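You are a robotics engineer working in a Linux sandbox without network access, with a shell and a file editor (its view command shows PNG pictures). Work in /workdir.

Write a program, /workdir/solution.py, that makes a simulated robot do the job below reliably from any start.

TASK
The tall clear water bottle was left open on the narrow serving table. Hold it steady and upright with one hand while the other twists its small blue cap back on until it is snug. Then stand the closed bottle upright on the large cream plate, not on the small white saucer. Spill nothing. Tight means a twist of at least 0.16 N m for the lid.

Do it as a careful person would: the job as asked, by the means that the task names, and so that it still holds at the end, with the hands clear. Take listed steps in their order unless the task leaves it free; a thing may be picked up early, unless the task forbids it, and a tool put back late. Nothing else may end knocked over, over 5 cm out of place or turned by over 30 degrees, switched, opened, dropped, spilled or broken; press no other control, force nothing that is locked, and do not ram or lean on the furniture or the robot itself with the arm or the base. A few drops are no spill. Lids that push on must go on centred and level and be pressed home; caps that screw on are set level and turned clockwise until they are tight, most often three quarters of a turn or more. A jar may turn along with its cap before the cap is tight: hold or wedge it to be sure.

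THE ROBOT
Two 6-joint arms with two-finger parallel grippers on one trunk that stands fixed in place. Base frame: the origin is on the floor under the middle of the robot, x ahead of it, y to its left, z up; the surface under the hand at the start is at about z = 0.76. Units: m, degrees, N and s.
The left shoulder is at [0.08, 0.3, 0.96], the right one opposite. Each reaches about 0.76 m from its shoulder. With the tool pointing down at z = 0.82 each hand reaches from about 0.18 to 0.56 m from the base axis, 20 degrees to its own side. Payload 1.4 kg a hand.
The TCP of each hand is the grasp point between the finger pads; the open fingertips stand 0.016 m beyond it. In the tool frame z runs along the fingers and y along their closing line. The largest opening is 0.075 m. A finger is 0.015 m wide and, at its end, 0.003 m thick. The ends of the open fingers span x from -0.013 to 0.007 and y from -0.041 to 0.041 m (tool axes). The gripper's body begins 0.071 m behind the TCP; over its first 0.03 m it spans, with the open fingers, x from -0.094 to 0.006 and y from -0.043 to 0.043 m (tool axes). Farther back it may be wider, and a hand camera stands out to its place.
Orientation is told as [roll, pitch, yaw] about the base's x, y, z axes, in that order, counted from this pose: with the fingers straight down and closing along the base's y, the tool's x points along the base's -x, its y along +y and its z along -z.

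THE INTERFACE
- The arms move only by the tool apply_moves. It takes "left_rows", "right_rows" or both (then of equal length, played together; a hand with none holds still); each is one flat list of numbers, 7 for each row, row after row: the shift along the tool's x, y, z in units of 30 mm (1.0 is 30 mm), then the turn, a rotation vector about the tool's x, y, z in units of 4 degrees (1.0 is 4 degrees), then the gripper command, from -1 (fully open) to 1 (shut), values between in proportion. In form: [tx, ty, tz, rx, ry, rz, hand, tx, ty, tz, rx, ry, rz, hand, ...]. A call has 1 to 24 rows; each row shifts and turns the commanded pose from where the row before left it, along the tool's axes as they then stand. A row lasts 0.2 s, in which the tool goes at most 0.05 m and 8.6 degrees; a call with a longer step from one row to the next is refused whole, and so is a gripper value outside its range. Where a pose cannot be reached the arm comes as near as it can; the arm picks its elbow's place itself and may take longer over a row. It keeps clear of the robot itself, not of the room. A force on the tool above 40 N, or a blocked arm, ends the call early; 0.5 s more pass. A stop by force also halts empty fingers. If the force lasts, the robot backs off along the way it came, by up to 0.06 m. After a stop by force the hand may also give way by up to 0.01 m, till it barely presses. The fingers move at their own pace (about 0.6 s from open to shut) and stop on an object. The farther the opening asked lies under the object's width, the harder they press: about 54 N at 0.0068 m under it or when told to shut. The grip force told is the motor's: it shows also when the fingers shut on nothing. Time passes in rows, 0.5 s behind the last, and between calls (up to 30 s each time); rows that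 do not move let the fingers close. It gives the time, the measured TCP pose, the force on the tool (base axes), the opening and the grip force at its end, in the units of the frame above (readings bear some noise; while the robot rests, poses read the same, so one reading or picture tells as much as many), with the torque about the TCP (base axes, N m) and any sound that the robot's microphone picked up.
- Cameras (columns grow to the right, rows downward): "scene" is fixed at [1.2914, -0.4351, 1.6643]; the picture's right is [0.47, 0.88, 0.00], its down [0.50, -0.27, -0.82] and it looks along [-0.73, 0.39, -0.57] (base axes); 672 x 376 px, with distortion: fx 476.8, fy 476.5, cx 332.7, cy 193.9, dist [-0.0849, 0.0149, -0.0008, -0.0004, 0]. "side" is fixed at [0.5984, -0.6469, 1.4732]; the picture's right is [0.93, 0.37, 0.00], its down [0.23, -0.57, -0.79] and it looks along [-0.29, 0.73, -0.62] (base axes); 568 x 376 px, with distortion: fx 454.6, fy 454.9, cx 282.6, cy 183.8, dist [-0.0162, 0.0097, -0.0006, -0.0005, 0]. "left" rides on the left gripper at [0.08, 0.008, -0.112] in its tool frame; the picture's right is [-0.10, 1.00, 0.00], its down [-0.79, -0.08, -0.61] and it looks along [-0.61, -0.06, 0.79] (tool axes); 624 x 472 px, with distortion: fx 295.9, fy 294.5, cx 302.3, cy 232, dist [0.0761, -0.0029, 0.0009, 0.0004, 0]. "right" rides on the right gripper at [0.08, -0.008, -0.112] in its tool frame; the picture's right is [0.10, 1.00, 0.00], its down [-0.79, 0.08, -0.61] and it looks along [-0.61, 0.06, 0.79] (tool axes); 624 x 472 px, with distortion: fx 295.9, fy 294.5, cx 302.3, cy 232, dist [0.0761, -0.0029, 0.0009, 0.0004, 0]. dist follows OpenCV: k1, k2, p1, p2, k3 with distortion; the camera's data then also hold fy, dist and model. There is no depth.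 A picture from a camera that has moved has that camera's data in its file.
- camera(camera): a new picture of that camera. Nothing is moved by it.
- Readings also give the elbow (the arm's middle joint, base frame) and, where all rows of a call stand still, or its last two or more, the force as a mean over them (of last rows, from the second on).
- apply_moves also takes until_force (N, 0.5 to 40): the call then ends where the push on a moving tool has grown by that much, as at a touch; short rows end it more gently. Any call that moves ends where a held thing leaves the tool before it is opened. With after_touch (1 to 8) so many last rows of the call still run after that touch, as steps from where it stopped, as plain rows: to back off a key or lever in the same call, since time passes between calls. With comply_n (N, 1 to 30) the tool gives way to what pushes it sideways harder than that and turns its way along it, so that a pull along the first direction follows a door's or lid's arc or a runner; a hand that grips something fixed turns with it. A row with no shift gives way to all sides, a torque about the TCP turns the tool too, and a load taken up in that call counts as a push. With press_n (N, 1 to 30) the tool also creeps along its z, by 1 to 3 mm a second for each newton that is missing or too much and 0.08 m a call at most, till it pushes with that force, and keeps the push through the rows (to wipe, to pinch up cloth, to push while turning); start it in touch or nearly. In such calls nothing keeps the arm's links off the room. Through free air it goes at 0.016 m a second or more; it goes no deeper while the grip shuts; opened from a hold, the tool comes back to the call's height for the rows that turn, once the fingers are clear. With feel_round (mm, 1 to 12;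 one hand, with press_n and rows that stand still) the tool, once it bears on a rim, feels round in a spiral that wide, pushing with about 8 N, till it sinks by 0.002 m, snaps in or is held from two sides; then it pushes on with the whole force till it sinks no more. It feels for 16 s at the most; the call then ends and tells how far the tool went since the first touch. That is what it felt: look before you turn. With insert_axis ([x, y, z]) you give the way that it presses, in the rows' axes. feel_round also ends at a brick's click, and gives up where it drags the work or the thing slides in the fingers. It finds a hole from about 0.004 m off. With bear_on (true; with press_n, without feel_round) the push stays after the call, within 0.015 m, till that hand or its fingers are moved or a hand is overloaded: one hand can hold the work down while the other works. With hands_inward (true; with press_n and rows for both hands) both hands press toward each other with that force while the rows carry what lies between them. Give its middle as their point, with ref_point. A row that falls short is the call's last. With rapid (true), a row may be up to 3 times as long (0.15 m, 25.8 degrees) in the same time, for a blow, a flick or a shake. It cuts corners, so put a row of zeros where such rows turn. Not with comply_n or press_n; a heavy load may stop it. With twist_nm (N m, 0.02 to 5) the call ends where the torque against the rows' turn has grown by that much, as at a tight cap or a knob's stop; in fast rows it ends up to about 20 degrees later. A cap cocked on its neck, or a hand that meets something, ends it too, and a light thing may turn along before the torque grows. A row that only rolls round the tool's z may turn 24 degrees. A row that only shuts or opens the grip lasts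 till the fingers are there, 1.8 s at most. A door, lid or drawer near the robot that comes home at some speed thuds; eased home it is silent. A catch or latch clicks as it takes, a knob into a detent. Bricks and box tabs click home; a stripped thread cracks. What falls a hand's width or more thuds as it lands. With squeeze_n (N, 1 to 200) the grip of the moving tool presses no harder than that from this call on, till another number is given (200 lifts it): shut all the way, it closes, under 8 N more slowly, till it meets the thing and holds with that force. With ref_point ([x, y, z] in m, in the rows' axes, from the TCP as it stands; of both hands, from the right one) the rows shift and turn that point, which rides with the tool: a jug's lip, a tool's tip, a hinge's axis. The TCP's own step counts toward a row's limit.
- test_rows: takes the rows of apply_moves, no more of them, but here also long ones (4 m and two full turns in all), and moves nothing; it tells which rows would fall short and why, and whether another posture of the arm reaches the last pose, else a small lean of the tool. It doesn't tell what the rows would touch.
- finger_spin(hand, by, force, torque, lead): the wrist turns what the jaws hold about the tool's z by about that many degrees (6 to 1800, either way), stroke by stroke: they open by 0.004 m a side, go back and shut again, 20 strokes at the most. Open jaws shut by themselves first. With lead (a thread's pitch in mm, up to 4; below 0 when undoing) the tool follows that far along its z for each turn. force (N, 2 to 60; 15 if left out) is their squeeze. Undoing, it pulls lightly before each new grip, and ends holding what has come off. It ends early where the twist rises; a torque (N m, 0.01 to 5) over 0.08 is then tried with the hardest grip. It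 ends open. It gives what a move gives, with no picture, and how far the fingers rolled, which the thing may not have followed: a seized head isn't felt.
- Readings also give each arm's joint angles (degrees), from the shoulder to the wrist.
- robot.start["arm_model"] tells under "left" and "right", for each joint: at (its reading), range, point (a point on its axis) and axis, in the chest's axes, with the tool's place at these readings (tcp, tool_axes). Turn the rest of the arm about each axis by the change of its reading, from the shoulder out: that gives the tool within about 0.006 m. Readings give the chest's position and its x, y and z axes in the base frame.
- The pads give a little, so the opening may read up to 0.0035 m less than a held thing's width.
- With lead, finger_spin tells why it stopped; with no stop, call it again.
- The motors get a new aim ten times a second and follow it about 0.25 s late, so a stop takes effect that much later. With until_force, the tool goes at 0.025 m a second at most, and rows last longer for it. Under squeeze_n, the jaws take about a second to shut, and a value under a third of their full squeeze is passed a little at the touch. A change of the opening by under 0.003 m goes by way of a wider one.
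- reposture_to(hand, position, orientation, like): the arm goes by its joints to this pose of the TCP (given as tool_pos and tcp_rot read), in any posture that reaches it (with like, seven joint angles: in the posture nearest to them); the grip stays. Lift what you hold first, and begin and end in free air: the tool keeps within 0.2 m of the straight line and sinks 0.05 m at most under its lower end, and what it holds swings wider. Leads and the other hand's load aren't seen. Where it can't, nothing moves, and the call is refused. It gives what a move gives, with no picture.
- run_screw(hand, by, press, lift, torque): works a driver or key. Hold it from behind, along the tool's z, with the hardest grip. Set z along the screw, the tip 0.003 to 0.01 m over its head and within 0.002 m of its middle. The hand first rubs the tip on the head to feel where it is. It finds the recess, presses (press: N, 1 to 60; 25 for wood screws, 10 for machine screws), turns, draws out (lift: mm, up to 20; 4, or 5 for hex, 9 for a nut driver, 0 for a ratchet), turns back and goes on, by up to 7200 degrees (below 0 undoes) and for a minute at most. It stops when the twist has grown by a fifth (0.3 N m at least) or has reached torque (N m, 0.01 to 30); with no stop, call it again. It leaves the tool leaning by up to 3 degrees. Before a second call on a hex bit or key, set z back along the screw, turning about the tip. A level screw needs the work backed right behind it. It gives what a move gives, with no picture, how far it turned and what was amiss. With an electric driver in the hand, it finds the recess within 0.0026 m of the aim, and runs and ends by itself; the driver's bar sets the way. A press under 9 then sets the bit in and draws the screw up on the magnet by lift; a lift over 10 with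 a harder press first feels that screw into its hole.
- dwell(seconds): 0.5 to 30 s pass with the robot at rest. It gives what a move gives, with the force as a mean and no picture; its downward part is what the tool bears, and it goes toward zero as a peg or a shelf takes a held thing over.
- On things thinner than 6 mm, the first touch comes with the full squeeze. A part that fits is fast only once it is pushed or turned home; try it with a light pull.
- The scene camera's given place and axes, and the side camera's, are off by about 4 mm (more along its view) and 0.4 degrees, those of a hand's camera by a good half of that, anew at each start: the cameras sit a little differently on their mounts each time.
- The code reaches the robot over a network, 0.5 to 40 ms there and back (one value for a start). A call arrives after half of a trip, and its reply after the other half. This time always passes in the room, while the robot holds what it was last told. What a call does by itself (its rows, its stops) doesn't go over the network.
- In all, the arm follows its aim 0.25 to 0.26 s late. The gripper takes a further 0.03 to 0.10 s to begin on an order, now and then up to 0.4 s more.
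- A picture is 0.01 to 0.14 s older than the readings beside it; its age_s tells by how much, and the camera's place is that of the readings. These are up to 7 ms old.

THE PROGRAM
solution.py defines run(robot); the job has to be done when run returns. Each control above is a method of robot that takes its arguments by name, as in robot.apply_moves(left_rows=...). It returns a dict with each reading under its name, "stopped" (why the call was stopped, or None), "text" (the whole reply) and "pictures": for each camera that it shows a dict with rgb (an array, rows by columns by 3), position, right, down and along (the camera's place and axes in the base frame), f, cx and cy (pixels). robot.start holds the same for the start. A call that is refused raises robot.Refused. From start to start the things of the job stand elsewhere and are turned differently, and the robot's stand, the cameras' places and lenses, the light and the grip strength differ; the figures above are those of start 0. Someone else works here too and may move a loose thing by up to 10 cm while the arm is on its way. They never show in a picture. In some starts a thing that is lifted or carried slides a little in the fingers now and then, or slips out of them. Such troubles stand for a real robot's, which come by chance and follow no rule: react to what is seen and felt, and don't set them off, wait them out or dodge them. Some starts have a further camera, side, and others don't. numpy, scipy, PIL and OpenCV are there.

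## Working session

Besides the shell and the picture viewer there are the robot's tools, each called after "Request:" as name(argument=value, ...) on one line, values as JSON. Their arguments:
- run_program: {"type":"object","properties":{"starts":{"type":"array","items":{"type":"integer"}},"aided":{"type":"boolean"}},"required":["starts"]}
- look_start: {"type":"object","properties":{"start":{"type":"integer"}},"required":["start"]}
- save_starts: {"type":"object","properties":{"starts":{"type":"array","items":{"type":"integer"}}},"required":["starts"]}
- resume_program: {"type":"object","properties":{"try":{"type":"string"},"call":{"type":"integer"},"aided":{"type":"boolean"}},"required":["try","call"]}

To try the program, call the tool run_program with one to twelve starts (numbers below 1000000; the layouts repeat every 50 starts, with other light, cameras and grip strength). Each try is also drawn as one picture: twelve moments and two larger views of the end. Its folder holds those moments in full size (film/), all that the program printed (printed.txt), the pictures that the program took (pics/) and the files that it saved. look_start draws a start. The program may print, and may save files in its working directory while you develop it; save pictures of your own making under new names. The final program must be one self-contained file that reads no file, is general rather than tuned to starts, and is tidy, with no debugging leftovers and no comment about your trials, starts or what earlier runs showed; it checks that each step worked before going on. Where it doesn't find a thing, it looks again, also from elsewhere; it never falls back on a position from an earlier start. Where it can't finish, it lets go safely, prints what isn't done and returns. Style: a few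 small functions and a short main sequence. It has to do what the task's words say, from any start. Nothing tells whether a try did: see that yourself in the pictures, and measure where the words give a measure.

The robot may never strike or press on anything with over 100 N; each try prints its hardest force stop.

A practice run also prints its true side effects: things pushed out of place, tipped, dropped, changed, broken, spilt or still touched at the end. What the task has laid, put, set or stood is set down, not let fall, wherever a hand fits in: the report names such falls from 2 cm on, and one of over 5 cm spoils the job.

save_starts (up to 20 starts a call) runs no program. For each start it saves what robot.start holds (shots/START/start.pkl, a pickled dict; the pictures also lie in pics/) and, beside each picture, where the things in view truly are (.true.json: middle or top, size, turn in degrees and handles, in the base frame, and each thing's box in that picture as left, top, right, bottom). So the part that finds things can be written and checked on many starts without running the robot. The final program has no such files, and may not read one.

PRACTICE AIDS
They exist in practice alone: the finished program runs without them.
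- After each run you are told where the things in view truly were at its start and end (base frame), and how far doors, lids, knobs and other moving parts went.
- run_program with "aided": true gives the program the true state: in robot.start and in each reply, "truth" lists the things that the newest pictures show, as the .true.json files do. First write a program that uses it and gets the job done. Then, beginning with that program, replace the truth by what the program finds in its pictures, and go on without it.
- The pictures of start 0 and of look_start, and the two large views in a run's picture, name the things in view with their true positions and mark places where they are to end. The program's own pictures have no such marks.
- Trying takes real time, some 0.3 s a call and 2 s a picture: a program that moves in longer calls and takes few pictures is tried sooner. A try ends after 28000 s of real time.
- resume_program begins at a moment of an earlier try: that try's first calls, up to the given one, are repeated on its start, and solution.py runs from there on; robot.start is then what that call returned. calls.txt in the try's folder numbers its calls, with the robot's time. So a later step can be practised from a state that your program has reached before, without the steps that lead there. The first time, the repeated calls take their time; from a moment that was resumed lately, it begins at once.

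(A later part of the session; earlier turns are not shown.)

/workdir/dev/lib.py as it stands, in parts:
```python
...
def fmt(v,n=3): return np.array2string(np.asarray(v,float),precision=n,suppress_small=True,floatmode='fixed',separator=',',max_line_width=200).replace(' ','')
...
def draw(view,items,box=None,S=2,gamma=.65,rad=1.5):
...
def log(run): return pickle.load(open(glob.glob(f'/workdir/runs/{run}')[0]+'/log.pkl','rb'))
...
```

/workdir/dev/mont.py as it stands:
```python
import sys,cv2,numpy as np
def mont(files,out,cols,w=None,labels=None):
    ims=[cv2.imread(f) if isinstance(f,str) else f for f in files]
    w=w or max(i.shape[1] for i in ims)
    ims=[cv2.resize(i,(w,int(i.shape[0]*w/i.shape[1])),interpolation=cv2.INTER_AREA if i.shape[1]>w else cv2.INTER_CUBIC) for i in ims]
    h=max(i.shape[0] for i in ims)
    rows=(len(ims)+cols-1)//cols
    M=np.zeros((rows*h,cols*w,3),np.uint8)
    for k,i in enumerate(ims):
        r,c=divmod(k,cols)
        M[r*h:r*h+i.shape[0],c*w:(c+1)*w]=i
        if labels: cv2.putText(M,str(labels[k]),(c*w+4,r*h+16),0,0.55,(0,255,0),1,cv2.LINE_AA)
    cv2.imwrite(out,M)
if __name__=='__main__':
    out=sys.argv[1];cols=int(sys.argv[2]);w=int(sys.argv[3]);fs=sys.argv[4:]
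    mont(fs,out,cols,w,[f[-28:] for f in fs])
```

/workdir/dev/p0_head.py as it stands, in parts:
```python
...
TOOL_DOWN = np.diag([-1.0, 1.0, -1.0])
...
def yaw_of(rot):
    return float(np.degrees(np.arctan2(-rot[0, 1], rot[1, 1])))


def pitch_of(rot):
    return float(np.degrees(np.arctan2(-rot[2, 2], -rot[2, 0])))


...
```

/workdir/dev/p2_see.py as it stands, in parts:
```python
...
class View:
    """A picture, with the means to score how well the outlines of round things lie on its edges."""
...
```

```bash
cd /workdir/runs; for s in 150 153; do echo == $s; cat 023_start$s/notes.txt | cut -c1-220; done; ls 023_start150
```

```text
== 150
[20 p6] survey [-0,-3] [3,-4] [1,-1]
[25 p9] hover left [-2,4,0] B[449,-39,866]t0 C[480,-221,766]t0y-90
[30 p10] first 0.78 [-3,-8,18] [-0.100,5.000] B[449,-39,866]t0 C[480,-221,766]t0y-90
[33 p11] close 0.82 [-5,-7,17] [0.200,5.300] B[449,-39,866]t0 C[480,-221,766]t0y-90
[36 p12] close 0.82 [-6,-7,16] [0.200,5.300] B[449,-39,866]t0 C[480,-221,766]t0y-90
[42 p12] before B[449,-39,866]t0 C[480,-221,766]t0y-90
[43 p12] grip 63.5 [443,-41,868] B[449,-39,867]t0 C[480,-221,766]t0y-90
[46 p13] cap hover 70 [0,3,0] B[449,-39,867]t0 C[480,-221,766]t0y-90
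[49 p14] cap 0.97 [-0,6,-4] [-2.800,-0.600] B[449,-39,867]t0 C[480,-221,766]t0y-90
[52 p15] cap 0.96 [-4,5,-2] [-1.500,-0.100] B[449,-39,867]t0 C[480,-221,766]t0y-90
[55 p16] cap 0.96 [-3,5,-2] [-1.700,-1.700] B[449,-39,867]t0 C[480,-221,766]t0y-90
[59 p16] cap low [-0,-0,3] B[449,-39,867]t0 C[480,-221,766]t0y-90
[60 p16] cap grip 30.7 B[449,-39,867]t0 C[480,-223,767]t0y-90
[64 p16] hop [470,-160,866] [1,2,5] [-0.200,-0.000,0.200] B[478,-156,867]t0 C[366,-358,1016]t1y-111
[66 p17] in hand 0.51 [-0.7,-0.4,-1.6] B[477,-156,867]t0 C[412,-339,1018]t1y-106
[66 p17] neck_open 0.68 [11.9,-2.5,-1.6]
[72 p18] in hand 0.6 [-0.3,-0.7,-3.8] B[477,-156,867]t0 C[480,-164,1006]t2y-81
[72 p18] neck_open 0.72 [-5.6,5.9,2.5]
[77 p19] neck_open 0.61 [-0.2,-1.8,0.0]
[77 p19] rest [-0.8,5.2] dz -1.3 B[477,-156,867]t0 C[473,-152,980]t1y-81
[81 p20] neck_open 0.64 [0.2,-0.1,0.0]
[81 p20] rest [-1.0,-0.2] dz 0.1 B[477,-156,867]t0 C[473,-158,980]t1y-81
[85 p21] neck_open 0.64 [-0.3,-0.0,-0.0]
[85 p21] rest [1.1,1.1] dz 0.1 B[477,-156,867]t0 C[475,-157,980]t1y-81
[89 p22] neck_open 0.61 [0.2,0.1,0.0]
[89 p22] rest [0.9,-2.0] dz -0.0 B[477,-156,867]t0 C[475,-160,980]t1y-81
[94 p23] neck_open 0.63 [-0.1,0.1,0.0]
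[94 p23] rest [0.6,-0.4] dz -0.4 B[477,-156,867]t0 C[474,-158,980]t0y-81
[97 p24] neck_open 0.57 [-0.2,-0.6,-0.0]
[97 p24] rest [-1.0,1.6] dz 0.3 B[477,-156,867]t0 C[473,-157,980]t1y-81
[101 p25] neck_open 0.62 [0.2,0.1,0.0]
[101 p25] rest [-0.9,-2.5] dz -0.2 B[477,-156,866]t0 C[473,-160,980]t1y-81
[105 p26] neck_open 0.68 [-0.5,0.3,-0.0]
[105 p26] rest [2.9,-0.3] dz 0.3 B[477,-156,866]t0 C[476,-158,980]t1y-81
[109 p27] neck_open 0.63 [0.3,-0.5,0.0]
[109 p27] rest [-0.8,1.5] dz -0.4 B[477,-156,866]t0 C[473,-157,980]t1y-81
[113 p28] neck_open 0.57 [0.3,0.3,0.0]
[113 p28] rest [-1.9,-1.3] dz -0.1 B[477,-156,866]t0 C[472,-159,980]t1y-81
[117 p29] neck_open 0.67 [-0.5,0.0,0.0]
[117 p29] rest [0.7,-1.2] dz 0.4 B[477,-156,866]t0 C[475,-159,980]t1y-81
[121 p30] neck_open 0.63 [-2.0,-0.9,0.0]
[121 p30] rest [3.3,1.1] dz 2.5 B[477,-156,866]t0 C[475,-158,980]t1y-81
[124 p31] neck_open 0.51 [-0.2,-0.4,-0.0]
[124 p31] rest [-1.0,1.2] dz 0.5 B[477,-157,866]t0 C[471,-158,980]t2y-81
[128 p32] neck_open 0.59 [0.2,-0.1,0.0]
[128 p32] rest [1.5,1.3] dz -0.4 B[477,-157,866]t0 C[473,-158,980]t1y-81
[132 p33] neck_open 0.24 [6.4,3.0,-0.0]
[132 p33] TROUBLE the bottle's neck is not where it should be B[477,-157,866]t0 C[469,-159,980]t2y-81
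[139 p34] in hand 0.64 [-4.5,-0.1,-5.1] B[477,-157,866]t0 C[411,-339,1008]t2y-106
[139 p34] neck_open 0.71 [10.7,-2.7,-2.0]
[141 p34] TEXT seat_cap ['heard: thud', 'stopped in row 9 (right hand): the held thing left the tool; the comma']
[141 p34] TROUBLE stopped in row 9 (right hand): the held thing left the tool; the commanded pose is now the measured one B[477,-157,866]t0 C[414,-329,766]t0y-102
[154 p40] cap hover 70 [-4,-2,0] B[477,-157,866]t0 C[414,-329,766]t0y-102
[157 p41] cap 0.97 [-4,-1,-2] [-2.400,3.100] B[477,-157,866]t0 C[414,-329,766]t0y-102
[160 p42] cap 0.96 [-7,0,-1] [-0.600,2.200] B[477,-157,866]t0 C[414,-329,766]t0y-102
[165 p43] cap 0.96 [-7,0,-1] [-0.900,0.600] B[477,-157,866]t0 C[414,-329,766]t0y-102
[170 p43] cap low [-1,0,2] B[477,-157,866]t0 C[414,-329,766]t0y-102
[171 p43] cap grip 30.6 B[477,-157,866]t0 C[413,-333,767]t0y-103
[176 p44] in hand 0.5 [-2.3,0.0,-0.4] B[477,-157,866]t0 C[411,-339,1019]t1y-104
[176 p44] neck_open 0.7 [10.8,-2.7,-1.8]
[181 p45] in hand 0.64 [-1.6,-1.1,-7.8] B[477,-157,866]t0 C[480,-164,1002]t4y-82
[181 p45] neck_open 0.71 [-5.1,6.0,2.8]
[186 p46] neck_open 0.62 [0.7,-1.8,0.0]
[186 p46] rest [-3.3,3.6] dz -2.0 B[477,-157,866]t0 C[472,-154,981]t4y-81
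[191 p47] neck_open 0.69 [0.4,0.4,0.0]
[191 p47] rest [0.1,-0.9] dz -0.4 B[477,-157,866]t0 C[476,-158,980]t3y-81
[195 p48] neck_open 0.66 [-0.1,-0.2,0.0]
[195 p48] rest [0.1,0.5] dz 0.1 B[477,-157,866]t0 C[476,-157,980]t4y-81
[199 p49] neck_open 0.63 [0.1,-0.1,0.0]
[199 p49] rest [-1.5,1.3] dz -0.1 B[477,-157,866]t0 C[474,-156,980]t3y-81
[203 p50] neck_open 0.67 [0.2,0.6,-0.0]
[203 p50] rest [1.5,-1.5] dz -0.1 B[477,-157,866]t0 C[477,-159,980]t3y-81
[207 p51] neck_open 0.66 [-0.1,-0.2,-0.0]
[207 p51] rest [-1.7,0.1] dz -0.1 B[477,-157,866]t0 C[474,-158,980]t3y-81
[213 p52] SEATED after 6 want [1.5,0.5] enc [1.5,0.2,-7.0] B[477,-157,867]t0 C[477,-157,973]t0y-81
[213 p52] ranges 72 [84.000,-46.000] 11.7
[214 p52] stroke False 64.67 [np.float64(0.12)] 30.5 B[477,-157,867]t0 C[477,-157,972]t0y-146
[219 p53] neck_capped 0.73 [0.3,-1.5,-2.4]
[223 p54] neck_capped 0.73 [-0.7,2.0,-0.2]
[228 p55] neck_capped 0.75 [-0.4,-0.0,1.1]
[230 p55] stroke False 129.42 [np.float64(0.12)] 30.9 B[477,-157,867]t0 C[478,-157,971]t1y85
[235 p56] neck_capped 0.74 [2.0,0.1,-3.8]
[240 p57] neck_capped 0.75 [-0.4,-0.1,0.0]
[244 p57] stroke True 79.78 [np.float64(-0.07), np.float64(0.23), np.float64(0.49)] 30.5 B[477,-157,867]t1 C[478,-158,970]t1y9
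[246 p57] turned 273.86
[251 p59] plate [-2,0] [29,-432] B[477,-157,867]t1 C[478,-158,970]t1y9
[252 p59] hop [446,275,874] [-1,1,2] [-0.400,-0.800,0.100] B[447,276,873]t1 C[448,277,976]t1y83
[254 p61] plate [-2,-1] [-1,1] B[447,276,873]t1 C[448,277,976]t1y83
[257 p62] end 0.85 [-2.300,5.000] B[446,276,873]t0 C[446,276,976]t0y83
[263 p64] time 358.0
== 153
[20 p6] survey [-8,1] [-6,1] [-2,2]
[25 p9] hover right [7,0,0] B[526,-334,866]t0 C[480,-460,766]t0y-90
[28 p10] first 0.65 [1,16,-33] [5.800,-5.600] B[526,-334,866]t0 C[480,-460,766]t0y-90
[31 p11] close 0.73 [8,10,-34] [6.300,-5.500] B[526,-334,866]t0 C[480,-460,766]t0y-90
[36 p12] close 0.68 [6,7,-31] [7.800,-4.400] B[526,-334,866]t0 C[480,-460,766]t0y-90
[40 p13] close 0.72 [6,9,-30] [7.300,-4.800] B[526,-334,866]t0 C[480,-460,766]t0y-90
[44 p13] before B[526,-334,866]t0 C[480,-460,766]t0y-90
[45 p13] grip 62.1 [535,-332,822] B[526,-334,867]t0 C[480,-460,766]t0y-90
[46 p13] hop [477,-179,819] [25,1,47] [1.100,-10.200,-0.900] B[478,-181,868]t3 C[480,-460,766]t0y-90
[57 p16] hover left [10,-4,0] B[473,-183,866]t0 C[480,-460,766]t0y-90
[62 p17] first 0.77 [6,-11,38] [-2.300,0.200] B[473,-183,866]t0 C[480,-460,766]t0y-90
[66 p18] close 0.79 [5,-14,37] [-4.600,2.500] B[473,-183,866]t0 C[480,-460,766]t0y-90
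[70 p19] close 0.84 [5,-16,37] [-4.900,4.200] B[473,-183,866]t0 C[480,-460,766]t0y-90
[76 p19] before B[473,-183,866]t0 C[480,-460,766]t0y-90
[77 p19] grip 62.8 [458,-189,890] B[472,-184,867]t1 C[480,-460,766]t0y-90
[78 p19] hop [450,-220,887] [14,-9,78] [-9.000,-6.800,0.700] B[468,-203,868]t3 C[480,-460,766]t0y-90
[80 p19] TROUBLE the bottle slipped in the hand B[467,-197,866]t0 C[480,-460,766]t0y-90
[99 p26] survey [-14,-3] [-7,1] [-4,2]
[105 p29] hover left [14,2,0] B[467,-197,866]t0 C[480,-460,766]t0y-90
[108 p30] first 0.8 [7,-5,38] [-3.900,1.300] B[467,-197,866]t0 C[480,-460,766]t0y-90
[111 p31] close 0.83 [3,-4,36] [-3.800,1.100] B[467,-197,866]t0 C[480,-460,766]t0y-90
[114 p32] close 0.84 [6,-9,36] [-4.800,3.700] B[467,-197,866]t0 C[480,-460,766]t0y-90
[118 p32] before B[467,-197,866]t0 C[480,-460,766]t0y-90
[119 p32] grip 62.3 [452,-203,890] B[467,-197,866]t0 C[480,-460,766]t0y-90
[120 p32] hop [440,-230,887] [18,-10,87] [-10.300,-8.200,1.300] B[463,-209,868]t4 C[480,-460,766]t0y-90
[122 p32] TROUBLE the bottle slipped in the hand B[455,-190,866]t0 C[480,-460,766]t0y-90
[141 p39] survey [-15,-3] [-7,2] [-1,1]
[147 p42] hover left [11,2,0] B[455,-190,866]t0 C[480,-460,766]t0y-90
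[150 p43] first 0.8 [10,-7,39] [-4.300,2.100] B[455,-190,866]t0 C[480,-460,766]t0y-90
[154 p44] close 0.81 [8,-9,39] [-4.700,2.900] B[455,-190,866]t0 C[480,-460,766]t0y-90
[158 p45] close 0.83 [4,-4,35] [-3.600,2.200] B[455,-190,866]t0 C[480,-460,766]t0y-90
[165 p45] before B[455,-190,866]t0 C[480,-460,766]t0y-90
[166 p45] grip 61.6 [438,-194,886] B[455,-190,867]t0 C[480,-460,766]t0y-90
[167 p45] hop [430,-180,883] [0,-2,3] [0.100,0.200,-0.100] B[445,-179,866]t0 C[480,-460,766]t0y-90
[170 p46] cap hover 74 [-5,13,0] B[445,-179,866]t0 C[480,-460,766]t0y-90
[173 p47] cap 0.94 [3,10,-12] [5.200,-3.100] B[445,-179,867]t0 C[480,-460,766]t0y-90
[176 p48] cap 0.9 [8,6,-13] [4.300,-2.500] B[445,-179,867]t0 C[480,-460,766]t0y-90
[181 p49] cap 0.89 [8,6,-12] [6.000,-1.400] B[445,-179,867]t0 C[480,-460,766]t0y-90
[185 p49] cap low [0,0,5] B[445,-179,867]t0 C[480,-460,766]t0y-90
[186 p49] cap grip 30.9 B[445,-179,866]t0 C[483,-453,767]t0y-89
[191 p50] in hand 0.34 [0.7,-0.3,-8.6] B[445,-179,866]t0 C[370,-343,1023]t2y-76
[191 p50] neck_open 0.65 [15.5,6.2,-8.7]
[195 p51] in hand 0.52 [1.9,-0.1,-2.3] B[445,-179,867]t0 C[443,-168,1019]t2y-51
[195 p51] neck_open 0.73 [-9.7,-11.7,1.2]
[202 p52] neck_open 0.42 [8.2,-1.5,0.0]
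[202 p52] rest [-8.6,5.5] dz -5.1 B[445,-179,867]t0 C[432,-175,980]t2y-53
[206 p53] neck_open 0.59 [0.1,1.6,-0.0]
[206 p53] rest [-0.9,-2.4] dz 0.2 B[445,-179,867]t0 C[440,-182,980]t3y-53
[210 p54] neck_open 0.6 [0.4,0.1,0.0]
[210 p54] rest [-1.0,-0.1] dz -0.1 B[445,-179,867]t0 C[440,-179,980]t3y-53
[214 p55] neck_open 0.6 [-0.0,-0.3,-0.0]
[214 p55] rest [0.1,-0.1] dz 0.0 B[445,-179,867]t0 C[441,-179,980]t3y-53
[218 p56] neck_open 0.6 [0.1,-0.2,-0.0]
[218 p56] rest [0.7,1.2] dz -0.2 B[445,-179,867]t0 C[442,-178,980]t2y-53
[222 p57] neck_open 0.59 [-0.2,0.6,-0.0]
[222 p57] rest [0.1,-2.2] dz 0.4 B[445,-179,866]t0 C[440,-182,980]t3y-57
[226 p58] neck_open 0.6 [-0.1,-0.4,-0.0]
[226 p58] rest [1.0,0.1] dz 0.3 B[445,-179,866]t0 C[441,-180,980]t3y-57
[231 p59] neck_open 0.61 [0.2,-0.4,0.0]
[231 p59] rest [-0.2,2.5] dz -0.9 B[445,-179,867]t0 C[440,-178,980]t3y-57
[235 p60] neck_open 0.53 [0.2,-0.0,0.0]
[235 p60] rest [-2.7,0.4] dz 0.4 B[445,-179,867]t0 C[437,-180,980]t3y-57
[239 p61] neck_open 0.58 [-0.5,-0.2,-0.0]
[239 p61] rest [-1.2,1.0] dz 0.1 B[445,-179,867]t0 C[439,-179,980]t3y-57
[243 p62] neck_open 0.62 [0.6,0.9,-0.0]
[243 p62] rest [0.6,-2.1] dz 0.2 B[445,-179,866]t0 C[441,-182,980]t3y-57
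[247 p63] neck_open 0.6 [-0.3,-0.3,-0.0]
[247 p63] rest [1.4,-1.0] dz 0.2 B[445,-179,866]t0 C[442,-181,980]t3y-57
[251 p64] neck_open 0.56 [-0.0,-0.1,0.0]
[251 p64] rest [-1.9,-1.7] dz -0.2 B[445,-179,866]t0 C[438,-181,980]t3y-57
[255 p65] neck_open 0.59 [0.8,0.1,-0.0]
[255 p65] rest [1.8,1.8] dz -0.6 B[445,-179,866]t0 C[443,-178,979]t3y-57
[260 p66] neck_open 0.59 [-0.4,0.2,0.0]
[260 p66] rest [2.4,-0.7] dz 0.3 B[445,-179,866]t0 C[443,-180,980]t3y-57
[264 p67] neck_open 0.58 [-0.4,-0.6,0.0]
[264 p67] rest [-0.7,-0.2] dz 0.1 B[445,-179,866]t0 C[439,-180,980]t3y-57
[264 p67] TROUBLE the cap did not go onto the neck B[445,-179,866]t0 C[439,-180,980]t3y-57
[271 p68] in hand 0.37 [-2.3,-0.6,-5.9] B[445,-179,866]t0 C[363,-346,1029]t2y-80
[271 p68] neck_open 0.66 [16.4,7.3,-10.3]
[276 p69] in hand 0.57 [-0.9,-1.1,-2.7] B[445,-179,866]t0 C[446,-166,1014]t4y-57
[276 p69] neck_open 0.72 [-9.9,-12.7,3.6]
[283 p70] neck_open 0.24 [5.4,4.5,0.0]
[283 p70] TROUBLE the bottle's neck is not where it should be B[445,-179,866]t0 C[428,-178,979]t4y-58
[290 p71] in hand 0.58 [-5.5,0.1,-2.7] B[445,-179,866]t0 C[363,-347,1024]t3y-83
[290 p71] neck_open 0.65 [15.3,6.6,-9.2]
[296 p72] in hand 0.61 [-2.2,-1.6,-6.4] B[445,-179,866]t0 C[448,-166,1007]t4y-58
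[296 p72] neck_open 0.71 [-8.6,-12.0,3.1]
[303 p73] neck_open 0.26 [5.4,3.5,0.0]
[303 p73] TROUBLE the bottle's neck is not where it should be B[445,-179,867]t0 C[429,-178,979]t4y-59
[310 p74] in hand 0.6 [-5.7,-0.1,-2.5] B[445,-179,866]t0 C[362,-347,1024]t3y-82
[310 p74] neck_open 0.67 [16.1,7.6,-9.8]
[312 p74] TEXT seat_cap ['heard: thud', 'stopped in row 18 (right hand): the held thing left the tool; the comm']
[312 p74] TROUBLE stopped in row 18 (right hand): the held thing left the tool; the commanded pose is now the measured one B[445,-179,866]t0 C[405,-249,766]t0y-103
[323 p79] hop [430,-100,883] [-1,-3,2] [-0.000,0.300,-0.700] B[444,-101,867]t0 C[405,-249,766]t0y-103
[326 p80] cap hover 74 [-14,1,0] B[444,-101,867]t0 C[405,-249,766]t0y-103
[329 p81] cap 0.97 [-6,1,-13] [5.400,-2.300] B[444,-101,867]t0 C[405,-249,766]t0y-103
[332 p82] cap 0.96 [-0,-1,-13] [5.600,-1.300] B[444,-101,867]t0 C[405,-249,766]t0y-103
[337 p83] cap 0.96 [2,-1,-13] [5.800,-2.400] B[444,-101,867]t0 C[405,-249,766]t0y-103
[342 p83] cap low [1,0,6] B[443,-101,867]t0 C[405,-249,766]t0y-103
[343 p83] cap grip 30.8 B[443,-101,867]t0 C[404,-241,767]t0y-102
[347 p83] hop [430,-180,882] [1,-1,4] [-0.000,0.300,-0.300] B[447,-177,867]t1 C[364,-371,1024]t2y-123
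[349 p84] in hand 0.41 [-6.1,0.4,6.7] B[447,-177,867]t1 C[367,-345,1026]t2y-118
[349 p84] neck_open 0.64 [17.7,6.8,-9.0]
[354 p85] in hand 0.52 [1.0,-0.1,-2.1] B[447,-177,867]t0 C[452,-165,1004]t3y-93
[354 p85] neck_open 0.69 [-7.9,-11.0,2.2]
[361 p86] neck_open 0.45 [5.9,-1.7,0.0]
[361 p86] rest [-7.0,4.5] dz -5.5 B[447,-177,867]t0 C[437,-175,980]t3y-94
[366 p87] neck_open 0.57 [0.2,1.3,-0.0]
[366 p87] rest [-0.3,-2.3] dz 0.1 B[447,-177,867]t0 C[443,-181,980]t3y-94
[370 p88] neck_open 0.6 [0.0,-0.2,0.0]
[370 p88] rest [-0.5,0.2] dz -0.1 B[447,-177,867]t0 C[443,-178,980]t3y-94
[374 p89] neck_open 0.58 [0.4,0.2,0.0]
[374 p89] rest [0.3,0.3] dz -0.3 B[447,-177,867]t0 C[444,-178,980]t3y-94
[378 p90] neck_open 0.57 [-0.1,0.4,-0.0]
[378 p90] rest [0.6,-2.3] dz 0.4 B[447,-177,867]t0 C[445,-180,980]t3y-94
[382 p91] neck_open 0.61 [-0.1,-0.3,-0.0]
[382 p91] rest [1.1,-0.0] dz -0.1 B[447,-177,867]t0 C[445,-178,980]t3y-94
[386 p92] neck_open 0.63 [-0.2,-0.4,0.0]
[386 p92] rest [-0.8,0.3] dz -0.2 B[447,-177,867]t0 C[443,-178,980]t3y-94
[390 p93] neck_open 0.58 [-0.6,0.0,-0.0]
[390 p93] rest [-1.6,-1.1] dz 0.4 B[447,-177,867]t0 C[441,-180,980]t3y-94
[394 p94] neck_open 0.6 [1.0,0.1,-0.0]
[394 p94] rest [-0.4,1.5] dz -0.6 B[447,-177,867]t0 C[444,-177,980]t3y-94
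[399 p95] neck_open 0.59 [0.8,0.3,-0.0]
[399 p95] rest [1.3,1.4] dz -0.9 B[447,-177,867]t0 C[446,-177,979]t3y-94
[403 p96] neck_open 0.59 [-1.1,0.1,-0.0]
[403 p96] rest [0.9,-1.2] dz 1.1 B[447,-177,867]t0 C[445,-179,980]t3y-94
[407 p97] neck_open 0.6 [-0.6,-0.6,0.0]
[407 p97] rest [-2.2,1.5] dz 0.3 B[447,-177,867]t0 C[441,-177,980]t3y-94
[411 p98] neck_open 0.59 [0.1,1.0,0.0]
[411 p98] rest [1.8,-2.8] dz -0.0 B[447,-177,867]t0 C[445,-181,980]t3y-94
[417 p99] SEATED after 13 want [2.5,0.0] enc [3.0,1.2,-6.7] B[447,-177,867]t1 C[447,-177,973]t1y-94
[417 p99] ranges 84 [87.000,-53.000] 7.63
[418 p99] TEXT swing ['right hand out of reach, approached as f']
[418 p99] stroke False 53.41 [np.float64(0.09)] 30.9 B[446,-179,867]t1 C[444,-179,973]t1y-148
[423 p100] neck_capped 0.61 [-5.0,-4.9,8.6]
[428 p101] neck_capped 0.67 [-2.5,-1.7,1.1]
[430 p101] stroke False 141.1 [np.float64(0.08)] 31.0 B[445,-179,867]t1 C[443,-180,971]t2y73
[435 p102] neck_capped 0.63 [-0.5,-0.3,-5.6]
[440 p103] neck_capped 0.7 [0.4,-2.0,1.2]
[445 p104] neck_capped 0.66 [0.2,-1.3,1.3]
[455 p104] stroke True 76.22 [np.float64(-0.16), np.float64(0.2), np.float64(0.32), np.float64(0.28), np.float64(0.33)] 31.2 B[445,-179,867]t1 C[443,-180,970]t1y-2
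[457 p104] turned 270.72
[462 p106] plate [-7,0] [3,-342] B[445,-179,867]t1 C[444,-180,970]t1y-2
[463 p106] hop [435,163,889] [2,-3,1] [0.700,0.800,-1.400] B[453,163,874]t4 C[452,156,977]t4y60
[465 p108] plate [-7,1] [11,0] B[453,163,874]t4 C[452,156,977]t4y60
[468 p109] end 0.81 [-2.600,2.000] B[454,171,873]t0 C[454,171,976]t0y60
[474 p111] time 660.7
calls.pkl
calls.txt
film
film.png
log.pkl
notes.txt
pics
printed.txt
solution.py
```

```bash
cd /workdir/dev; cat > t20.py <<'E'
from lib import *
run=sys.argv[1];a,b=int(sys.argv[2]),int(sys.argv[3])
calls,start=pickle.load(open(f'/workdir/runs/{run}/calls.pkl','rb'))
for n,who,name,k,r in calls:
    if not a<=n<=b: continue
    T={t['name']:t for t in r.get('truth') or []}
    s=''
    arm='right' if 'right_rows' in k else 'left'
    pos=np.array(r['right_tool_pos']);rot=Rotation.from_euler('xyz',r['right_tcp_rot'],degrees=True).as_matrix()@TOOL_DOWN
    if 'lid' in T:
        c=np.array(T['lid']['centre']); s=f"cap in tool {fmt(rot.T@(c-pos)*1e3,1)} t{T['lid'].get('tilt')} C{fmt(c*1e3,1)}"
    print(n,who,arm,len(k.get(arm+'_rows',[]))//7,f"t={r['time']}",fmt(pos*1e3,1),f"y{yaw_of(rot):.0f} p{pitch_of(rot):.1f}",r['right_finger_gap'],r['right_finger_force'],fmt(r['right_wrist_force'],0),s,r['stopped'] or '')
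print(T.get('lid'),T.get('water bottle'))
E
python t20.py 023_start150 55 190
```

```text
56 take_cap right 2 t=72.9 [475.7,-220.0,783.6] y10 p69.7 0.075 0.1 [-0.,0.,2.] cap in tool [2.3,-1.8,17.9] t0 C[480.0,-221.0,766.0] 
57 take_cap right 1 t=73.7 [475.0,-220.4,781.5] y10 p69.6 0.075 0.1 [2.,0.,1.] cap in tool [0.9,-1.5,16.2] t0 C[480.0,-221.0,766.0] 
58 take_cap right 1 t=74.4 [474.7,-220.4,780.1] y10 p69.8 0.075 0.0 [-2.,-1.,2.] cap in tool [0.1,-1.5,15.0] t0 C[480.0,-221.0,766.0] 
59 take_cap right 3 t=75.5 [474.2,-220.5,778.7] y10 p69.9 0.075 0.0 [-2.,0.,4.] cap in tool [-0.9,-1.5,13.9] t0 C[480.0,-221.0,766.0] 
60 take_cap right 1 t=80.1 [476.4,-220.2,778.8] y10 p69.5 0.0307 16.0 [4.,-0.,4.] cap in tool [1.3,-3.3,12.2] t0 C[480.0,-223.0,767.0] 
61 take_cap right 7 t=82.1 [469.4,-221.9,810.7] y10 p71.1 0.0307 16.2 [-1.,-0.,-3.] cap in tool [1.1,-2.6,13.1] t2 C[473.0,-224.0,798.0] 
62 put_cap_on right 12 t=85.2 [363.7,-241.9,1024.2] y10 p70.8 0.0307 15.8 [0.,-1.,-2.] cap in tool [2.1,-1.4,12.2] t1 C[366.0,-243.0,1012.0] 
63 put_cap_on right 6 t=87.0 [363.9,-359.6,1027.8] y-11 p70.4 0.0307 15.6 [1.,0.,0.] cap in tool [2.3,2.0,11.7] t1 C[366.0,-358.0,1016.0] 
64 hop left 24 t=93.0 [363.8,-359.8,1027.8] y-11 p70.4 0.0307 16.1 [2.,0.,0.] cap in tool [2.2,2.2,11.7] t1 C[366.0,-358.0,1016.0] 
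65 put_cap_on right 3 t=94.1 [409.7,-338.0,1030.1] y-6 p69.7 0.0307 16.0 [-7.,-0.,-5.] cap in tool [2.0,-0.7,12.2] t1 C[412.0,-339.0,1018.0] 
67 seat_cap right 1 t=95.4 [409.7,-338.0,1029.8] y-6 p69.7 0.0307 16.2 [-2.,-0.,-1.] cap in tool [1.8,-0.7,11.9] t1 C[412.0,-339.0,1018.0] 
68 seat_cap right 20 t=100.2 [478.4,-162.6,1024.6] y18 p69.8 0.0307 16.2 [-5.,-3.,-3.] cap in tool [2.7,-3.1,12.4] t1 C[481.0,-165.0,1012.0] 
69 seat_cap right 1 t=101.0 [478.1,-161.7,1024.9] y18 p69.8 0.0307 16.1 [-3.,-2.,-1.] cap in tool [2.5,-3.1,12.8] t1 C[481.0,-164.0,1012.0] 
70 seat_cap right 1 t=101.7 [478.1,-161.6,1024.9] y18 p69.8 0.0307 16.0 [-1.,-1.,0.] cap in tool [2.6,-3.2,12.8] t1 C[481.0,-164.0,1012.0] 
71 seat_cap right 1 t=102.4 [477.8,-162.0,1021.1] y19 p70.2 0.0307 15.5 [-7.,-4.,-4.] cap in tool [3.8,-2.5,14.7] t2 C[480.0,-164.0,1006.0] 
73 seat_cap right 1 t=104.5 [472.1,-155.7,1016.4] y19 p70.4 0.0306 16.3 [4.,1.,0.] cap in tool [4.5,-1.9,16.9] t2 C[474.0,-157.0,999.0] 
74 land right 12 t=107.6 [470.2,-152.2,1000.1] y19 p70.5 0.0306 16.4 [-1.,-1.,-1.] cap in tool [4.3,-1.4,16.6] t2 C[472.0,-153.0,983.0] 
75 land right 2 t=109.0 [470.8,-152.6,997.1] y19 p70.2 0.0306 16.4 [-0.,0.,-1.] cap in tool [4.0,-1.1,16.7] t2 C[473.0,-153.0,980.0] 
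76 land right 2 t=110.5 [471.3,-152.6,996.8] y19 p69.7 0.0306 15.7 [4.,2.,6.] cap in tool [4.1,-0.0,16.4] t1 C[473.0,-152.0,980.0] 
78 land right 12 t=113.8 [471.0,-157.8,1001.3] y19 p70.2 0.0306 15.9 [5.,2.,4.] cap in tool [4.1,-0.8,16.9] t2 C[473.0,-158.0,984.0] 
79 land right 2 t=114.8 [471.2,-157.9,997.1] y19 p70.3 0.0306 16.1 [2.,2.,2.] cap in tool [4.2,-0.7,16.7] t2 C[473.0,-158.0,980.0] 
80 land right 2 t=115.7 [471.3,-158.0,996.9] y19 p70.0 0.0306 15.9 [6.,3.,4.] cap in tool [4.3,-0.5,16.4] t1 C[473.0,-158.0,980.0] 
82 land right 12 t=118.9 [472.7,-156.7,1004.2] y19 p69.8 0.0306 15.7 [2.,0.,2.] cap in tool [4.0,-1.0,16.9] t1 C[475.0,-157.0,987.0] 
83 land right 2 t=119.8 [473.1,-156.4,997.8] y19 p70.0 0.0306 15.8 [5.,3.,4.] cap in tool [4.6,-1.2,17.3] t2 C[475.0,-157.0,980.0] 
84 land right 2 t=120.7 [473.0,-156.8,997.0] y19 p69.7 0.0306 15.9 [5.,2.,4.] cap in tool [4.2,-0.8,16.6] t1 C[475.0,-157.0,980.0] 
86 land right 12 t=123.9 [473.2,-159.5,1001.3] y19 p70.1 0.0306 16.2 [2.,3.,2.] cap in tool [4.4,-1.0,16.8] t2 C[475.0,-160.0,984.0] 
87 land right 2 t=124.9 [473.1,-159.7,997.1] y19 p70.2 0.0306 16.2 [4.,2.,4.] cap in tool [4.2,-0.8,16.7] t1 C[475.0,-160.0,980.0] 
88 land right 2 t=125.8 [473.0,-159.7,997.0] y19 p69.8 0.0306 16.2 [8.,3.,7.] cap in tool [4.2,-0.9,16.6] t1 C[475.0,-160.0,980.0] 
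90 land right 12 t=129.0 [471.7,-158.5,1004.1] y19 p69.8 0.0306 16.4 [0.,2.,2.] cap in tool [4.6,0.1,16.5] t1 C[473.0,-158.0,987.0] 
91 land right 2 t=130.0 [472.3,-158.2,999.0] y19 p69.9 0.0306 16.2 [2.,1.,3.] cap in tool [4.3,-0.3,16.5] t1 C[474.0,-158.0,982.0] 
92 land right 2 t=130.9 [472.5,-158.1,996.9] y19 p69.8 0.0306 16.3 [4.,2.,5.] cap in tool [4.5,-0.4,16.4] t1 C[474.0,-158.0,980.0] 
93 land right 2 t=131.8 [472.3,-158.1,996.5] y19 p69.2 0.0306 16.5 [4.,2.,6.] cap in tool [4.3,-0.4,16.0] t0 C[474.0,-158.0,980.0] 
95 land right 12 t=135.2 [470.7,-156.6,997.8] y19 p70.1 0.0306 15.9 [-0.,0.,1.] cap in tool [4.7,-0.8,16.2] t1 C[472.0,-157.0,981.0] 
96 land right 2 t=136.1 [470.9,-156.6,996.9] y19 p70.0 0.0306 16.1 [5.,2.,5.] cap in tool [4.0,-1.1,16.5] t1 C[473.0,-157.0,980.0] 
98 land right 12 t=139.5 [470.9,-160.4,1004.2] y19 p69.8 0.0306 16.6 [3.,2.,3.] cap in tool [4.0,-0.3,16.9] t1 C[473.0,-160.0,987.0] 
99 land right 2 t=140.4 [470.8,-160.5,997.3] y19 p70.2 0.0306 16.7 [2.,2.,1.] cap in tool [4.1,-1.1,16.9] t1 C[473.0,-161.0,980.0] 
100 land right 2 t=141.3 [471.0,-160.5,996.7] y19 p69.7 0.0306 16.0 [5.,2.,3.] cap in tool [3.9,-0.1,16.4] t1 C[473.0,-160.0,980.0] 
102 land right 12 t=144.7 [473.9,-158.4,1001.4] y19 p70.2 0.0306 16.1 [5.,1.,1.] cap in tool [3.9,-0.3,17.1] t1 C[476.0,-158.0,984.0] 
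103 land right 2 t=145.6 [474.5,-158.2,997.3] y19 p70.3 0.0306 16.6 [3.,2.,2.] cap in tool [4.4,-0.3,16.8] t1 C[476.0,-158.0,980.0] 
104 land right 2 t=146.5 [474.4,-158.1,997.0] y19 p69.7 0.0306 15.9 [5.,2.,5.] cap in tool [4.4,-0.4,16.5] t1 C[476.0,-158.0,980.0] 
106 land right 12 t=149.8 [470.6,-156.5,1001.5] y19 p70.2 0.0306 16.5 [2.,2.,2.] cap in tool [4.8,-0.9,16.9] t1 C[472.0,-157.0,984.0] 
107 land right 2 t=150.8 [471.2,-156.7,997.0] y19 p70.2 0.0306 16.3 [0.,1.,1.] cap in tool [3.9,0.1,16.6] t1 C[473.0,-156.0,980.0] 
108 land right 2 t=152.2 [471.1,-156.7,996.6] y19 p69.9 0.0306 16.6 [-3.,-1.,-0.] cap in tool [4.1,-0.9,16.2] t1 C[473.0,-157.0,980.0] 
110 land right 12 t=155.5 [469.7,-158.5,1001.4] y19 p70.3 0.0306 16.0 [3.,2.,2.] cap in tool [4.9,-0.9,16.7] t1 C[471.0,-159.0,984.0] 
111 land right 2 t=156.5 [470.4,-159.2,996.9] y19 p70.3 0.0306 15.7 [6.,2.,4.] cap in tool [4.2,-0.3,16.4] t1 C[472.0,-159.0,980.0] 
112 land right 2 t=157.4 [470.3,-159.2,996.5] y19 p69.9 0.0306 16.1 [5.,2.,5.] cap in tool [4.1,-0.3,16.1] t1 C[472.0,-159.0,980.0] 
114 land right 12 t=160.7 [471.5,-158.9,1001.7] y19 p70.3 0.0306 16.4 [3.,1.,4.] cap in tool [4.3,-0.6,16.2] t1 C[473.0,-159.0,985.0] 
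115 land right 2 t=161.6 [472.6,-159.7,997.3] y19 p70.3 0.0306 16.0 [4.,2.,3.] cap in tool [4.7,-0.7,16.7] t1 C[474.0,-160.0,980.0] 
116 land right 2 t=162.6 [472.5,-159.1,996.9] y19 p70.0 0.0306 16.4 [5.,2.,4.] cap in tool [3.5,-0.7,16.7] t1 C[475.0,-159.0,980.0] 
118 land right 12 t=166.2 [473.3,-157.3,1002.9] y19 p70.0 0.0306 16.1 [4.,2.,3.] cap in tool [5.5,-1.2,19.2] t2 C[475.0,-158.0,983.0] 
119 land right 2 t=167.6 [472.9,-157.4,999.6] y19 p70.0 0.0306 16.3 [3.,2.,3.] cap in tool [5.0,-1.2,19.0] t2 C[475.0,-158.0,980.0] 
120 land right 2 t=168.5 [473.0,-157.7,999.4] y19 p69.7 0.0306 16.2 [3.,3.,5.] cap in tool [5.1,-0.9,18.8] t1 C[475.0,-158.0,980.0] 
122 land right 12 t=171.8 [468.5,-158.0,1000.6] y19 p70.5 0.0306 16.2 [4.,2.,2.] cap in tool [5.2,-0.5,18.9] t2 C[470.0,-158.0,981.0] 
123 land right 2 t=172.7 [468.7,-158.0,999.9] y19 p70.1 0.0306 15.7 [4.,2.,5.] cap in tool [4.7,-0.7,19.5] t2 C[471.0,-158.0,980.0] 
125 land right 12 t=176.0 [470.6,-158.3,1004.1] y19 p70.4 0.0306 16.4 [4.,2.,2.] cap in tool [5.4,-0.1,19.4] t2 C[472.0,-158.0,984.0] 
126 land right 2 t=177.0 [471.4,-157.9,1000.2] y19 p70.3 0.0306 16.3 [8.,4.,5.] cap in tool [5.4,-0.6,19.5] t2 C[473.0,-158.0,980.0] 
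127 land right 2 t=177.9 [471.3,-157.9,999.5] y19 p69.9 0.0306 16.3 [3.,1.,4.] cap in tool [5.2,-0.6,18.9] t1 C[473.0,-158.0,980.0] 
129 land right 12 t=181.3 [466.3,-159.2,1005.7] y19 p70.3 0.0306 16.1 [-2.,1.,-1.] cap in tool [5.1,-0.3,19.1] t2 C[468.0,-159.0,986.0] 
130 land right 2 t=182.2 [466.2,-159.3,1000.4] y19 p70.6 0.0306 16.3 [4.,2.,2.] cap in tool [4.7,-0.3,18.9] t2 C[468.0,-159.0,981.0] 
131 land right 2 t=183.2 [466.9,-159.1,999.9] y19 p70.1 0.0306 15.5 [7.,3.,5.] cap in tool [4.9,-0.6,19.4] t2 C[469.0,-159.0,980.0] 
133 park right 3 t=184.6 [466.5,-160.1,1028.9] y19 p69.7 0.0306 16.5 [-2.,0.,-1.] cap in tool [5.5,-0.4,19.2] t1 C[468.0,-160.0,1009.0] 
134 park right 2 t=185.5 [467.8,-159.7,1043.8] y19 p65.8 0.0306 15.7 [7.,3.,4.] cap in tool [6.4,-0.1,19.9] t3 C[470.0,-159.0,1023.0] 
135 park right 11 t=188.4 [296.0,-387.1,1076.7] y-20 p69.7 0.0306 16.3 [0.,2.,-1.] cap in tool [4.9,3.1,19.2] t2 C[299.0,-385.0,1057.0] 
136 put_cap_on right 4 t=189.8 [348.4,-407.1,1029.6] y-20 p69.7 0.0306 16.6 [-2.,1.,0.] cap in tool [5.2,3.0,19.0] t2 C[351.0,-405.0,1010.0] 
137 put_cap_on right 1 t=190.5 [348.4,-407.1,1029.6] y-20 p69.7 0.0306 16.2 [-0.,-0.,1.] cap in tool [5.2,3.0,19.0] t2 C[351.0,-405.0,1010.0] 
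138 put_cap_on right 5 t=192.1 [408.8,-338.9,1027.0] y-6 p69.6 0.0306 16.0 [-4.,-1.,-2.] cap in tool [4.6,0.1,18.6] t2 C[411.0,-339.0,1008.0] 
140 seat_cap right 1 t=193.4 [409.2,-339.1,1028.9] y-6 p69.6 0.0306 16.2 [-5.,1.,-4.] cap in tool [4.0,0.4,18.7] t2 C[412.0,-339.0,1010.0] 
141 seat_cap right 20 t=195.9 [435.1,-297.6,1026.5] y1 p70.0 0.0126 0.1 [3.,0.,2.] cap in tool [109.2,-30.8,237.5] t0 C[414.0,-329.0,766.0] stopped in row 9 (right hand): the held thing left the tool; the commanded pose is now the measured one
142 park right 6 t=197.7 [298.2,-386.5,1082.9] y-20 p69.7 0.0 41.4 [2.,-1.,2.] cap in tool [26.3,94.2,328.0] t0 C[414.0,-329.0,766.0] 
145 park right 15 t=201.4 [237.7,-123.9,1081.6] y45 p62.2 0.0 41.9 [2.,2.,3.] cap in tool [163.5,-269.4,271.0] t0 C[414.0,-329.0,766.0] 
147 park right 8 t=203.7 [305.1,-255.8,1079.4] y10 p69.8 0.0 41.8 [-4.,0.,-4.] cap in tool [19.6,-90.0,327.0] t0 C[414.0,-329.0,766.0] 
149 park right 8 t=206.0 [285.1,-404.8,1080.4] y-25 p71.8 0.0 41.7 [-2.,2.,-4.] cap in tool [17.2,122.9,325.3] t0 C[414.0,-329.0,766.0] 
151 park right 2 t=208.2 [292.4,-387.7,1081.1] y-21 p70.2 0.0 41.4 [2.,-2.,4.] cap in tool [18.9,97.6,328.1] t0 C[414.0,-329.0,766.0] 
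152 take_cap right 1 t=209.5 [293.0,-387.4,1081.4] y-20 p70.0 0.0751 0.1 [0.,-0.,2.] cap in tool [20.6,95.4,328.7] t0 C[414.0,-329.0,766.0] 
153 take_cap right 11 t=212.4 [374.0,-328.3,902.2] y-5 p69.3 0.0751 0.1 [0.,-0.,3.] cap in tool [10.8,2.6,141.5] t0 C[414.0,-329.0,766.0] 
155 take_cap right 6 t=214.5 [405.1,-332.2,838.4] y-5 p70.1 0.0751 0.1 [-4.,-1.,0.] cap in tool [16.6,3.8,71.0] t0 C[414.0,-329.0,766.0] 
156 take_cap right 1 t=215.2 [409.2,-333.0,837.3] y-5 p70.1 0.0751 0.1 [-4.,-0.,1.] cap in tool [20.1,4.3,68.6] t0 C[414.0,-329.0,766.0] 
158 take_cap right 3 t=216.6 [411.0,-333.5,806.0] y-5 p69.2 0.0751 0.1 [0.,0.,2.] cap in tool [11.8,4.7,38.3] t0 C[414.0,-329.0,766.0] 
159 take_cap right 1 t=217.3 [408.7,-332.7,800.8] y-5 p69.7 0.0751 0.1 [-3.,-0.,2.] cap in tool [7.4,4.2,34.4] t0 C[414.0,-329.0,766.0] 
161 take_cap right 1 t=218.2 [407.7,-332.6,796.8] y-5 p69.4 0.0751 0.1 [-0.,0.,2.] cap in tool [5.3,4.1,30.9] t0 C[414.0,-329.0,766.0] 
162 take_cap right 1 t=218.9 [406.5,-330.9,794.1] y-5 p69.8 0.0751 0.1 [-0.,-0.,1.] cap in tool [2.8,2.5,28.9] t0 C[414.0,-329.0,766.0] 
163 take_cap right 1 t=219.7 [405.3,-329.7,790.4] y-5 p70.4 0.0751 0.0 [-4.,-0.,1.] cap in tool [0.1,1.4,25.9] t0 C[414.0,-329.0,766.0] 
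164 take_cap right 1 t=220.4 [405.8,-330.2,791.2] y-5 p70.4 0.0751 0.2 [-2.,0.,0.] cap in tool [0.9,1.8,26.4] t0 C[414.0,-329.0,766.0] 
166 take_cap right 2 t=221.5 [410.7,-331.6,787.4] y-5 p69.0 0.0751 0.0 [-0.,0.,2.] cap in tool [4.8,2.8,21.1] t0 C[414.0,-329.0,766.0] 
167 take_cap right 1 t=222.2 [405.5,-330.7,780.0] y-5 p70.2 0.0751 0.1 [-1.,-0.,2.] cap in tool [-3.1,2.4,16.0] t0 C[414.0,-329.0,766.0] 
168 take_cap right 1 t=223.0 [405.5,-330.2,780.1] y-5 p70.2 0.0751 0.1 [-1.,-0.,1.] cap in tool [-3.1,1.9,16.1] t0 C[414.0,-329.0,766.0] 
169 take_cap right 1 t=223.7 [405.5,-330.2,780.1] y-5 p70.2 0.0751 0.1 [-0.,-1.,2.] cap in tool [-3.1,1.9,16.1] t0 C[414.0,-329.0,766.0] 
170 take_cap right 3 t=224.8 [405.8,-330.0,779.0] y-5 p70.2 0.0751 0.0 [-2.,-0.,5.] cap in tool [-3.2,1.7,15.0] t0 C[414.0,-329.0,766.0] 
171 take_cap right 1 t=228.5 [409.3,-333.0,778.8] y-5 p69.2 0.0306 16.7 [-2.,0.,3.] cap in tool [0.7,0.5,12.3] t0 C[413.0,-333.0,767.0] 
172 take_cap right 7 t=230.5 [403.2,-331.5,816.6] y-5 p70.6 0.0306 16.2 [3.,-1.,-3.] cap in tool [0.7,1.8,13.1] t2 C[407.0,-330.0,804.0] 
173 put_cap_on right 11 t=233.4 [367.9,-327.6,1027.1] y-5 p70.7 0.0306 16.0 [-2.,1.,-3.] cap in tool [2.2,1.7,12.1] t2 C[370.0,-326.0,1015.0] 
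174 put_cap_on right 2 t=234.4 [363.1,-359.8,1027.8] y-11 p70.6 0.0306 16.0 [1.,2.,-0.] cap in tool [2.5,2.1,11.6] t2 C[365.0,-358.0,1016.0] 
175 put_cap_on right 3 t=236.0 [409.0,-338.5,1030.8] y-6 p69.7 0.0306 15.9 [0.,0.,-0.] cap in tool [2.2,-0.3,11.8] t1 C[411.0,-339.0,1019.0] 
177 seat_cap right 1 t=237.3 [409.9,-338.7,1030.7] y-6 p69.5 0.0306 16.3 [1.,-0.,2.] cap in tool [2.1,-0.1,11.7] t1 C[412.0,-339.0,1019.0] 
178 seat_cap right 20 t=242.4 [477.9,-165.5,1025.0] y18 p69.6 0.0305 15.8 [6.,2.,4.] cap in tool [5.5,-2.2,19.3] t4 C[480.0,-167.0,1005.0] 
179 seat_cap right 1 t=243.5 [477.8,-161.9,1023.0] y18 p70.0 0.0305 16.5 [-9.,-4.,-6.] cap in tool [5.2,-2.7,18.3] t4 C[480.0,-164.0,1004.0] 
180 seat_cap right 1 t=244.3 [478.2,-161.5,1021.4] y18 p70.1 0.0305 15.9 [1.,0.,0.] cap in tool [5.7,-2.9,18.6] t4 C[480.0,-164.0,1002.0] 
182 seat_cap right 1 t=245.7 [472.0,-156.5,1015.3] y19 p70.7 0.0305 16.6 [10.,3.,5.] cap in tool [5.7,-2.9,19.5] t5 C[474.0,-159.0,995.0] 
183 land right 12 t=248.7 [470.5,-154.0,1005.4] y19 p70.3 0.0305 16.4 [2.,2.,2.] cap in tool [5.2,-0.4,18.7] t4 C[472.0,-154.0,986.0] 
184 land right 2 t=249.7 [470.5,-153.6,1000.4] y19 p70.5 0.0305 15.9 [1.,1.,1.] cap in tool [5.3,-0.8,18.7] t4 C[472.0,-154.0,981.0] 
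185 land right 2 t=250.6 [470.5,-154.0,1000.3] y19 p70.1 0.0305 16.1 [4.,3.,5.] cap in tool [5.2,-0.4,18.6] t4 C[472.0,-154.0,981.0] 
187 land right 12 t=254.0 [474.1,-158.2,1010.2] y19 p69.8 0.0305 16.5 [5.,2.,4.] cap in tool [4.9,-0.4,18.7] t4 C[476.0,-158.0,991.0] 
188 land right 2 t=254.9 [474.0,-158.2,1002.9] y19 p70.3 0.0305 16.2 [3.,2.,2.] cap in tool [5.2,-1.4,19.3] t4 C[476.0,-159.0,983.0] 
189 land right 2 t=255.8 [474.2,-158.4,1000.2] y19 p70.3 0.0305 16.1 [6.,3.,4.] cap in tool [5.4,-1.1,19.5] t4 C[476.0,-159.0,980.0] 
190 land right 2 t=256.8 [474.1,-158.2,999.9] y19 p69.6 0.0305 15.8 [6.,3.,6.] cap in tool [5.2,-0.4,19.3] t3 C[476.0,-158.0,980.0] 
{'name': 'lid', 'centre': [0.476, -0.158, 0.98], 'size': [0.032, 0.032, 0.013], 'yaw': -81.0, 'tilt': 3, 'foot_top_z': [0.973, 0.988]} {'name': 'water bottle', 'centre': [0.477, -0.157, 0.866], 'size': [0.064, 0.064, 0.213], 'yaw': -17.0, 'tilt': 0, 'foot_top_z': [0.76, 0.973]}
```

```bash
cd /workdir/dev; cat > t21.py <<'E'
from lib import *
ims=[]
for run,i in (('023_start150',21),('023_start152',40),('023_start153',55),('023_start151',None)):
    L=log(run)
    if i is None: i=[j for j,l in enumerate(L) if l[0]=='seat_cap'][2]
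    who,cam,r=L[i]; v=View(r['pictures'][cam])
    ims.append(draw(v,[],S=1))
cv2.imwrite('o.png',np.vstack([np.hstack(ims[:2]),np.hstack(ims[2:])]))
E
python t21.py; cat mont.py
```

```text
import sys,cv2,numpy as np
def mont(files,out,cols,w=None,labels=None):
    ims=[cv2.imread(f) if isinstance(f,str) else f for f in files]
    w=w or max(i.shape[1] for i in ims)
    ims=[cv2.resize(i,(w,int(i.shape[0]*w/i.shape[1])),interpolation=cv2.INTER_AREA if i.shape[1]>w else cv2.INTER_CUBIC) for i in ims]
    h=max(i.shape[0] for i in ims)
    rows=(len(ims)+cols-1)//cols
    M=np.zeros((rows*h,cols*w,3),np.uint8)
    for k,i in enumerate(ims):
        r,c=divmod(k,cols)
        M[r*h:r*h+i.shape[0],c*w:(c+1)*w]=i
        if labels: cv2.putText(M,str(labels[k]),(c*w+4,r*h+16),0,0.55,(0,255,0),1,cv2.LINE_AA)
    cv2.imwrite(out,M)
if __name__=='__main__':
    out=sys.argv[1];cols=int(sys.argv[2]);w=int(sys.argv[3]);fs=sys.argv[4:]
    mont(fs,out,cols,w,[f[-28:] for f in fs])
```

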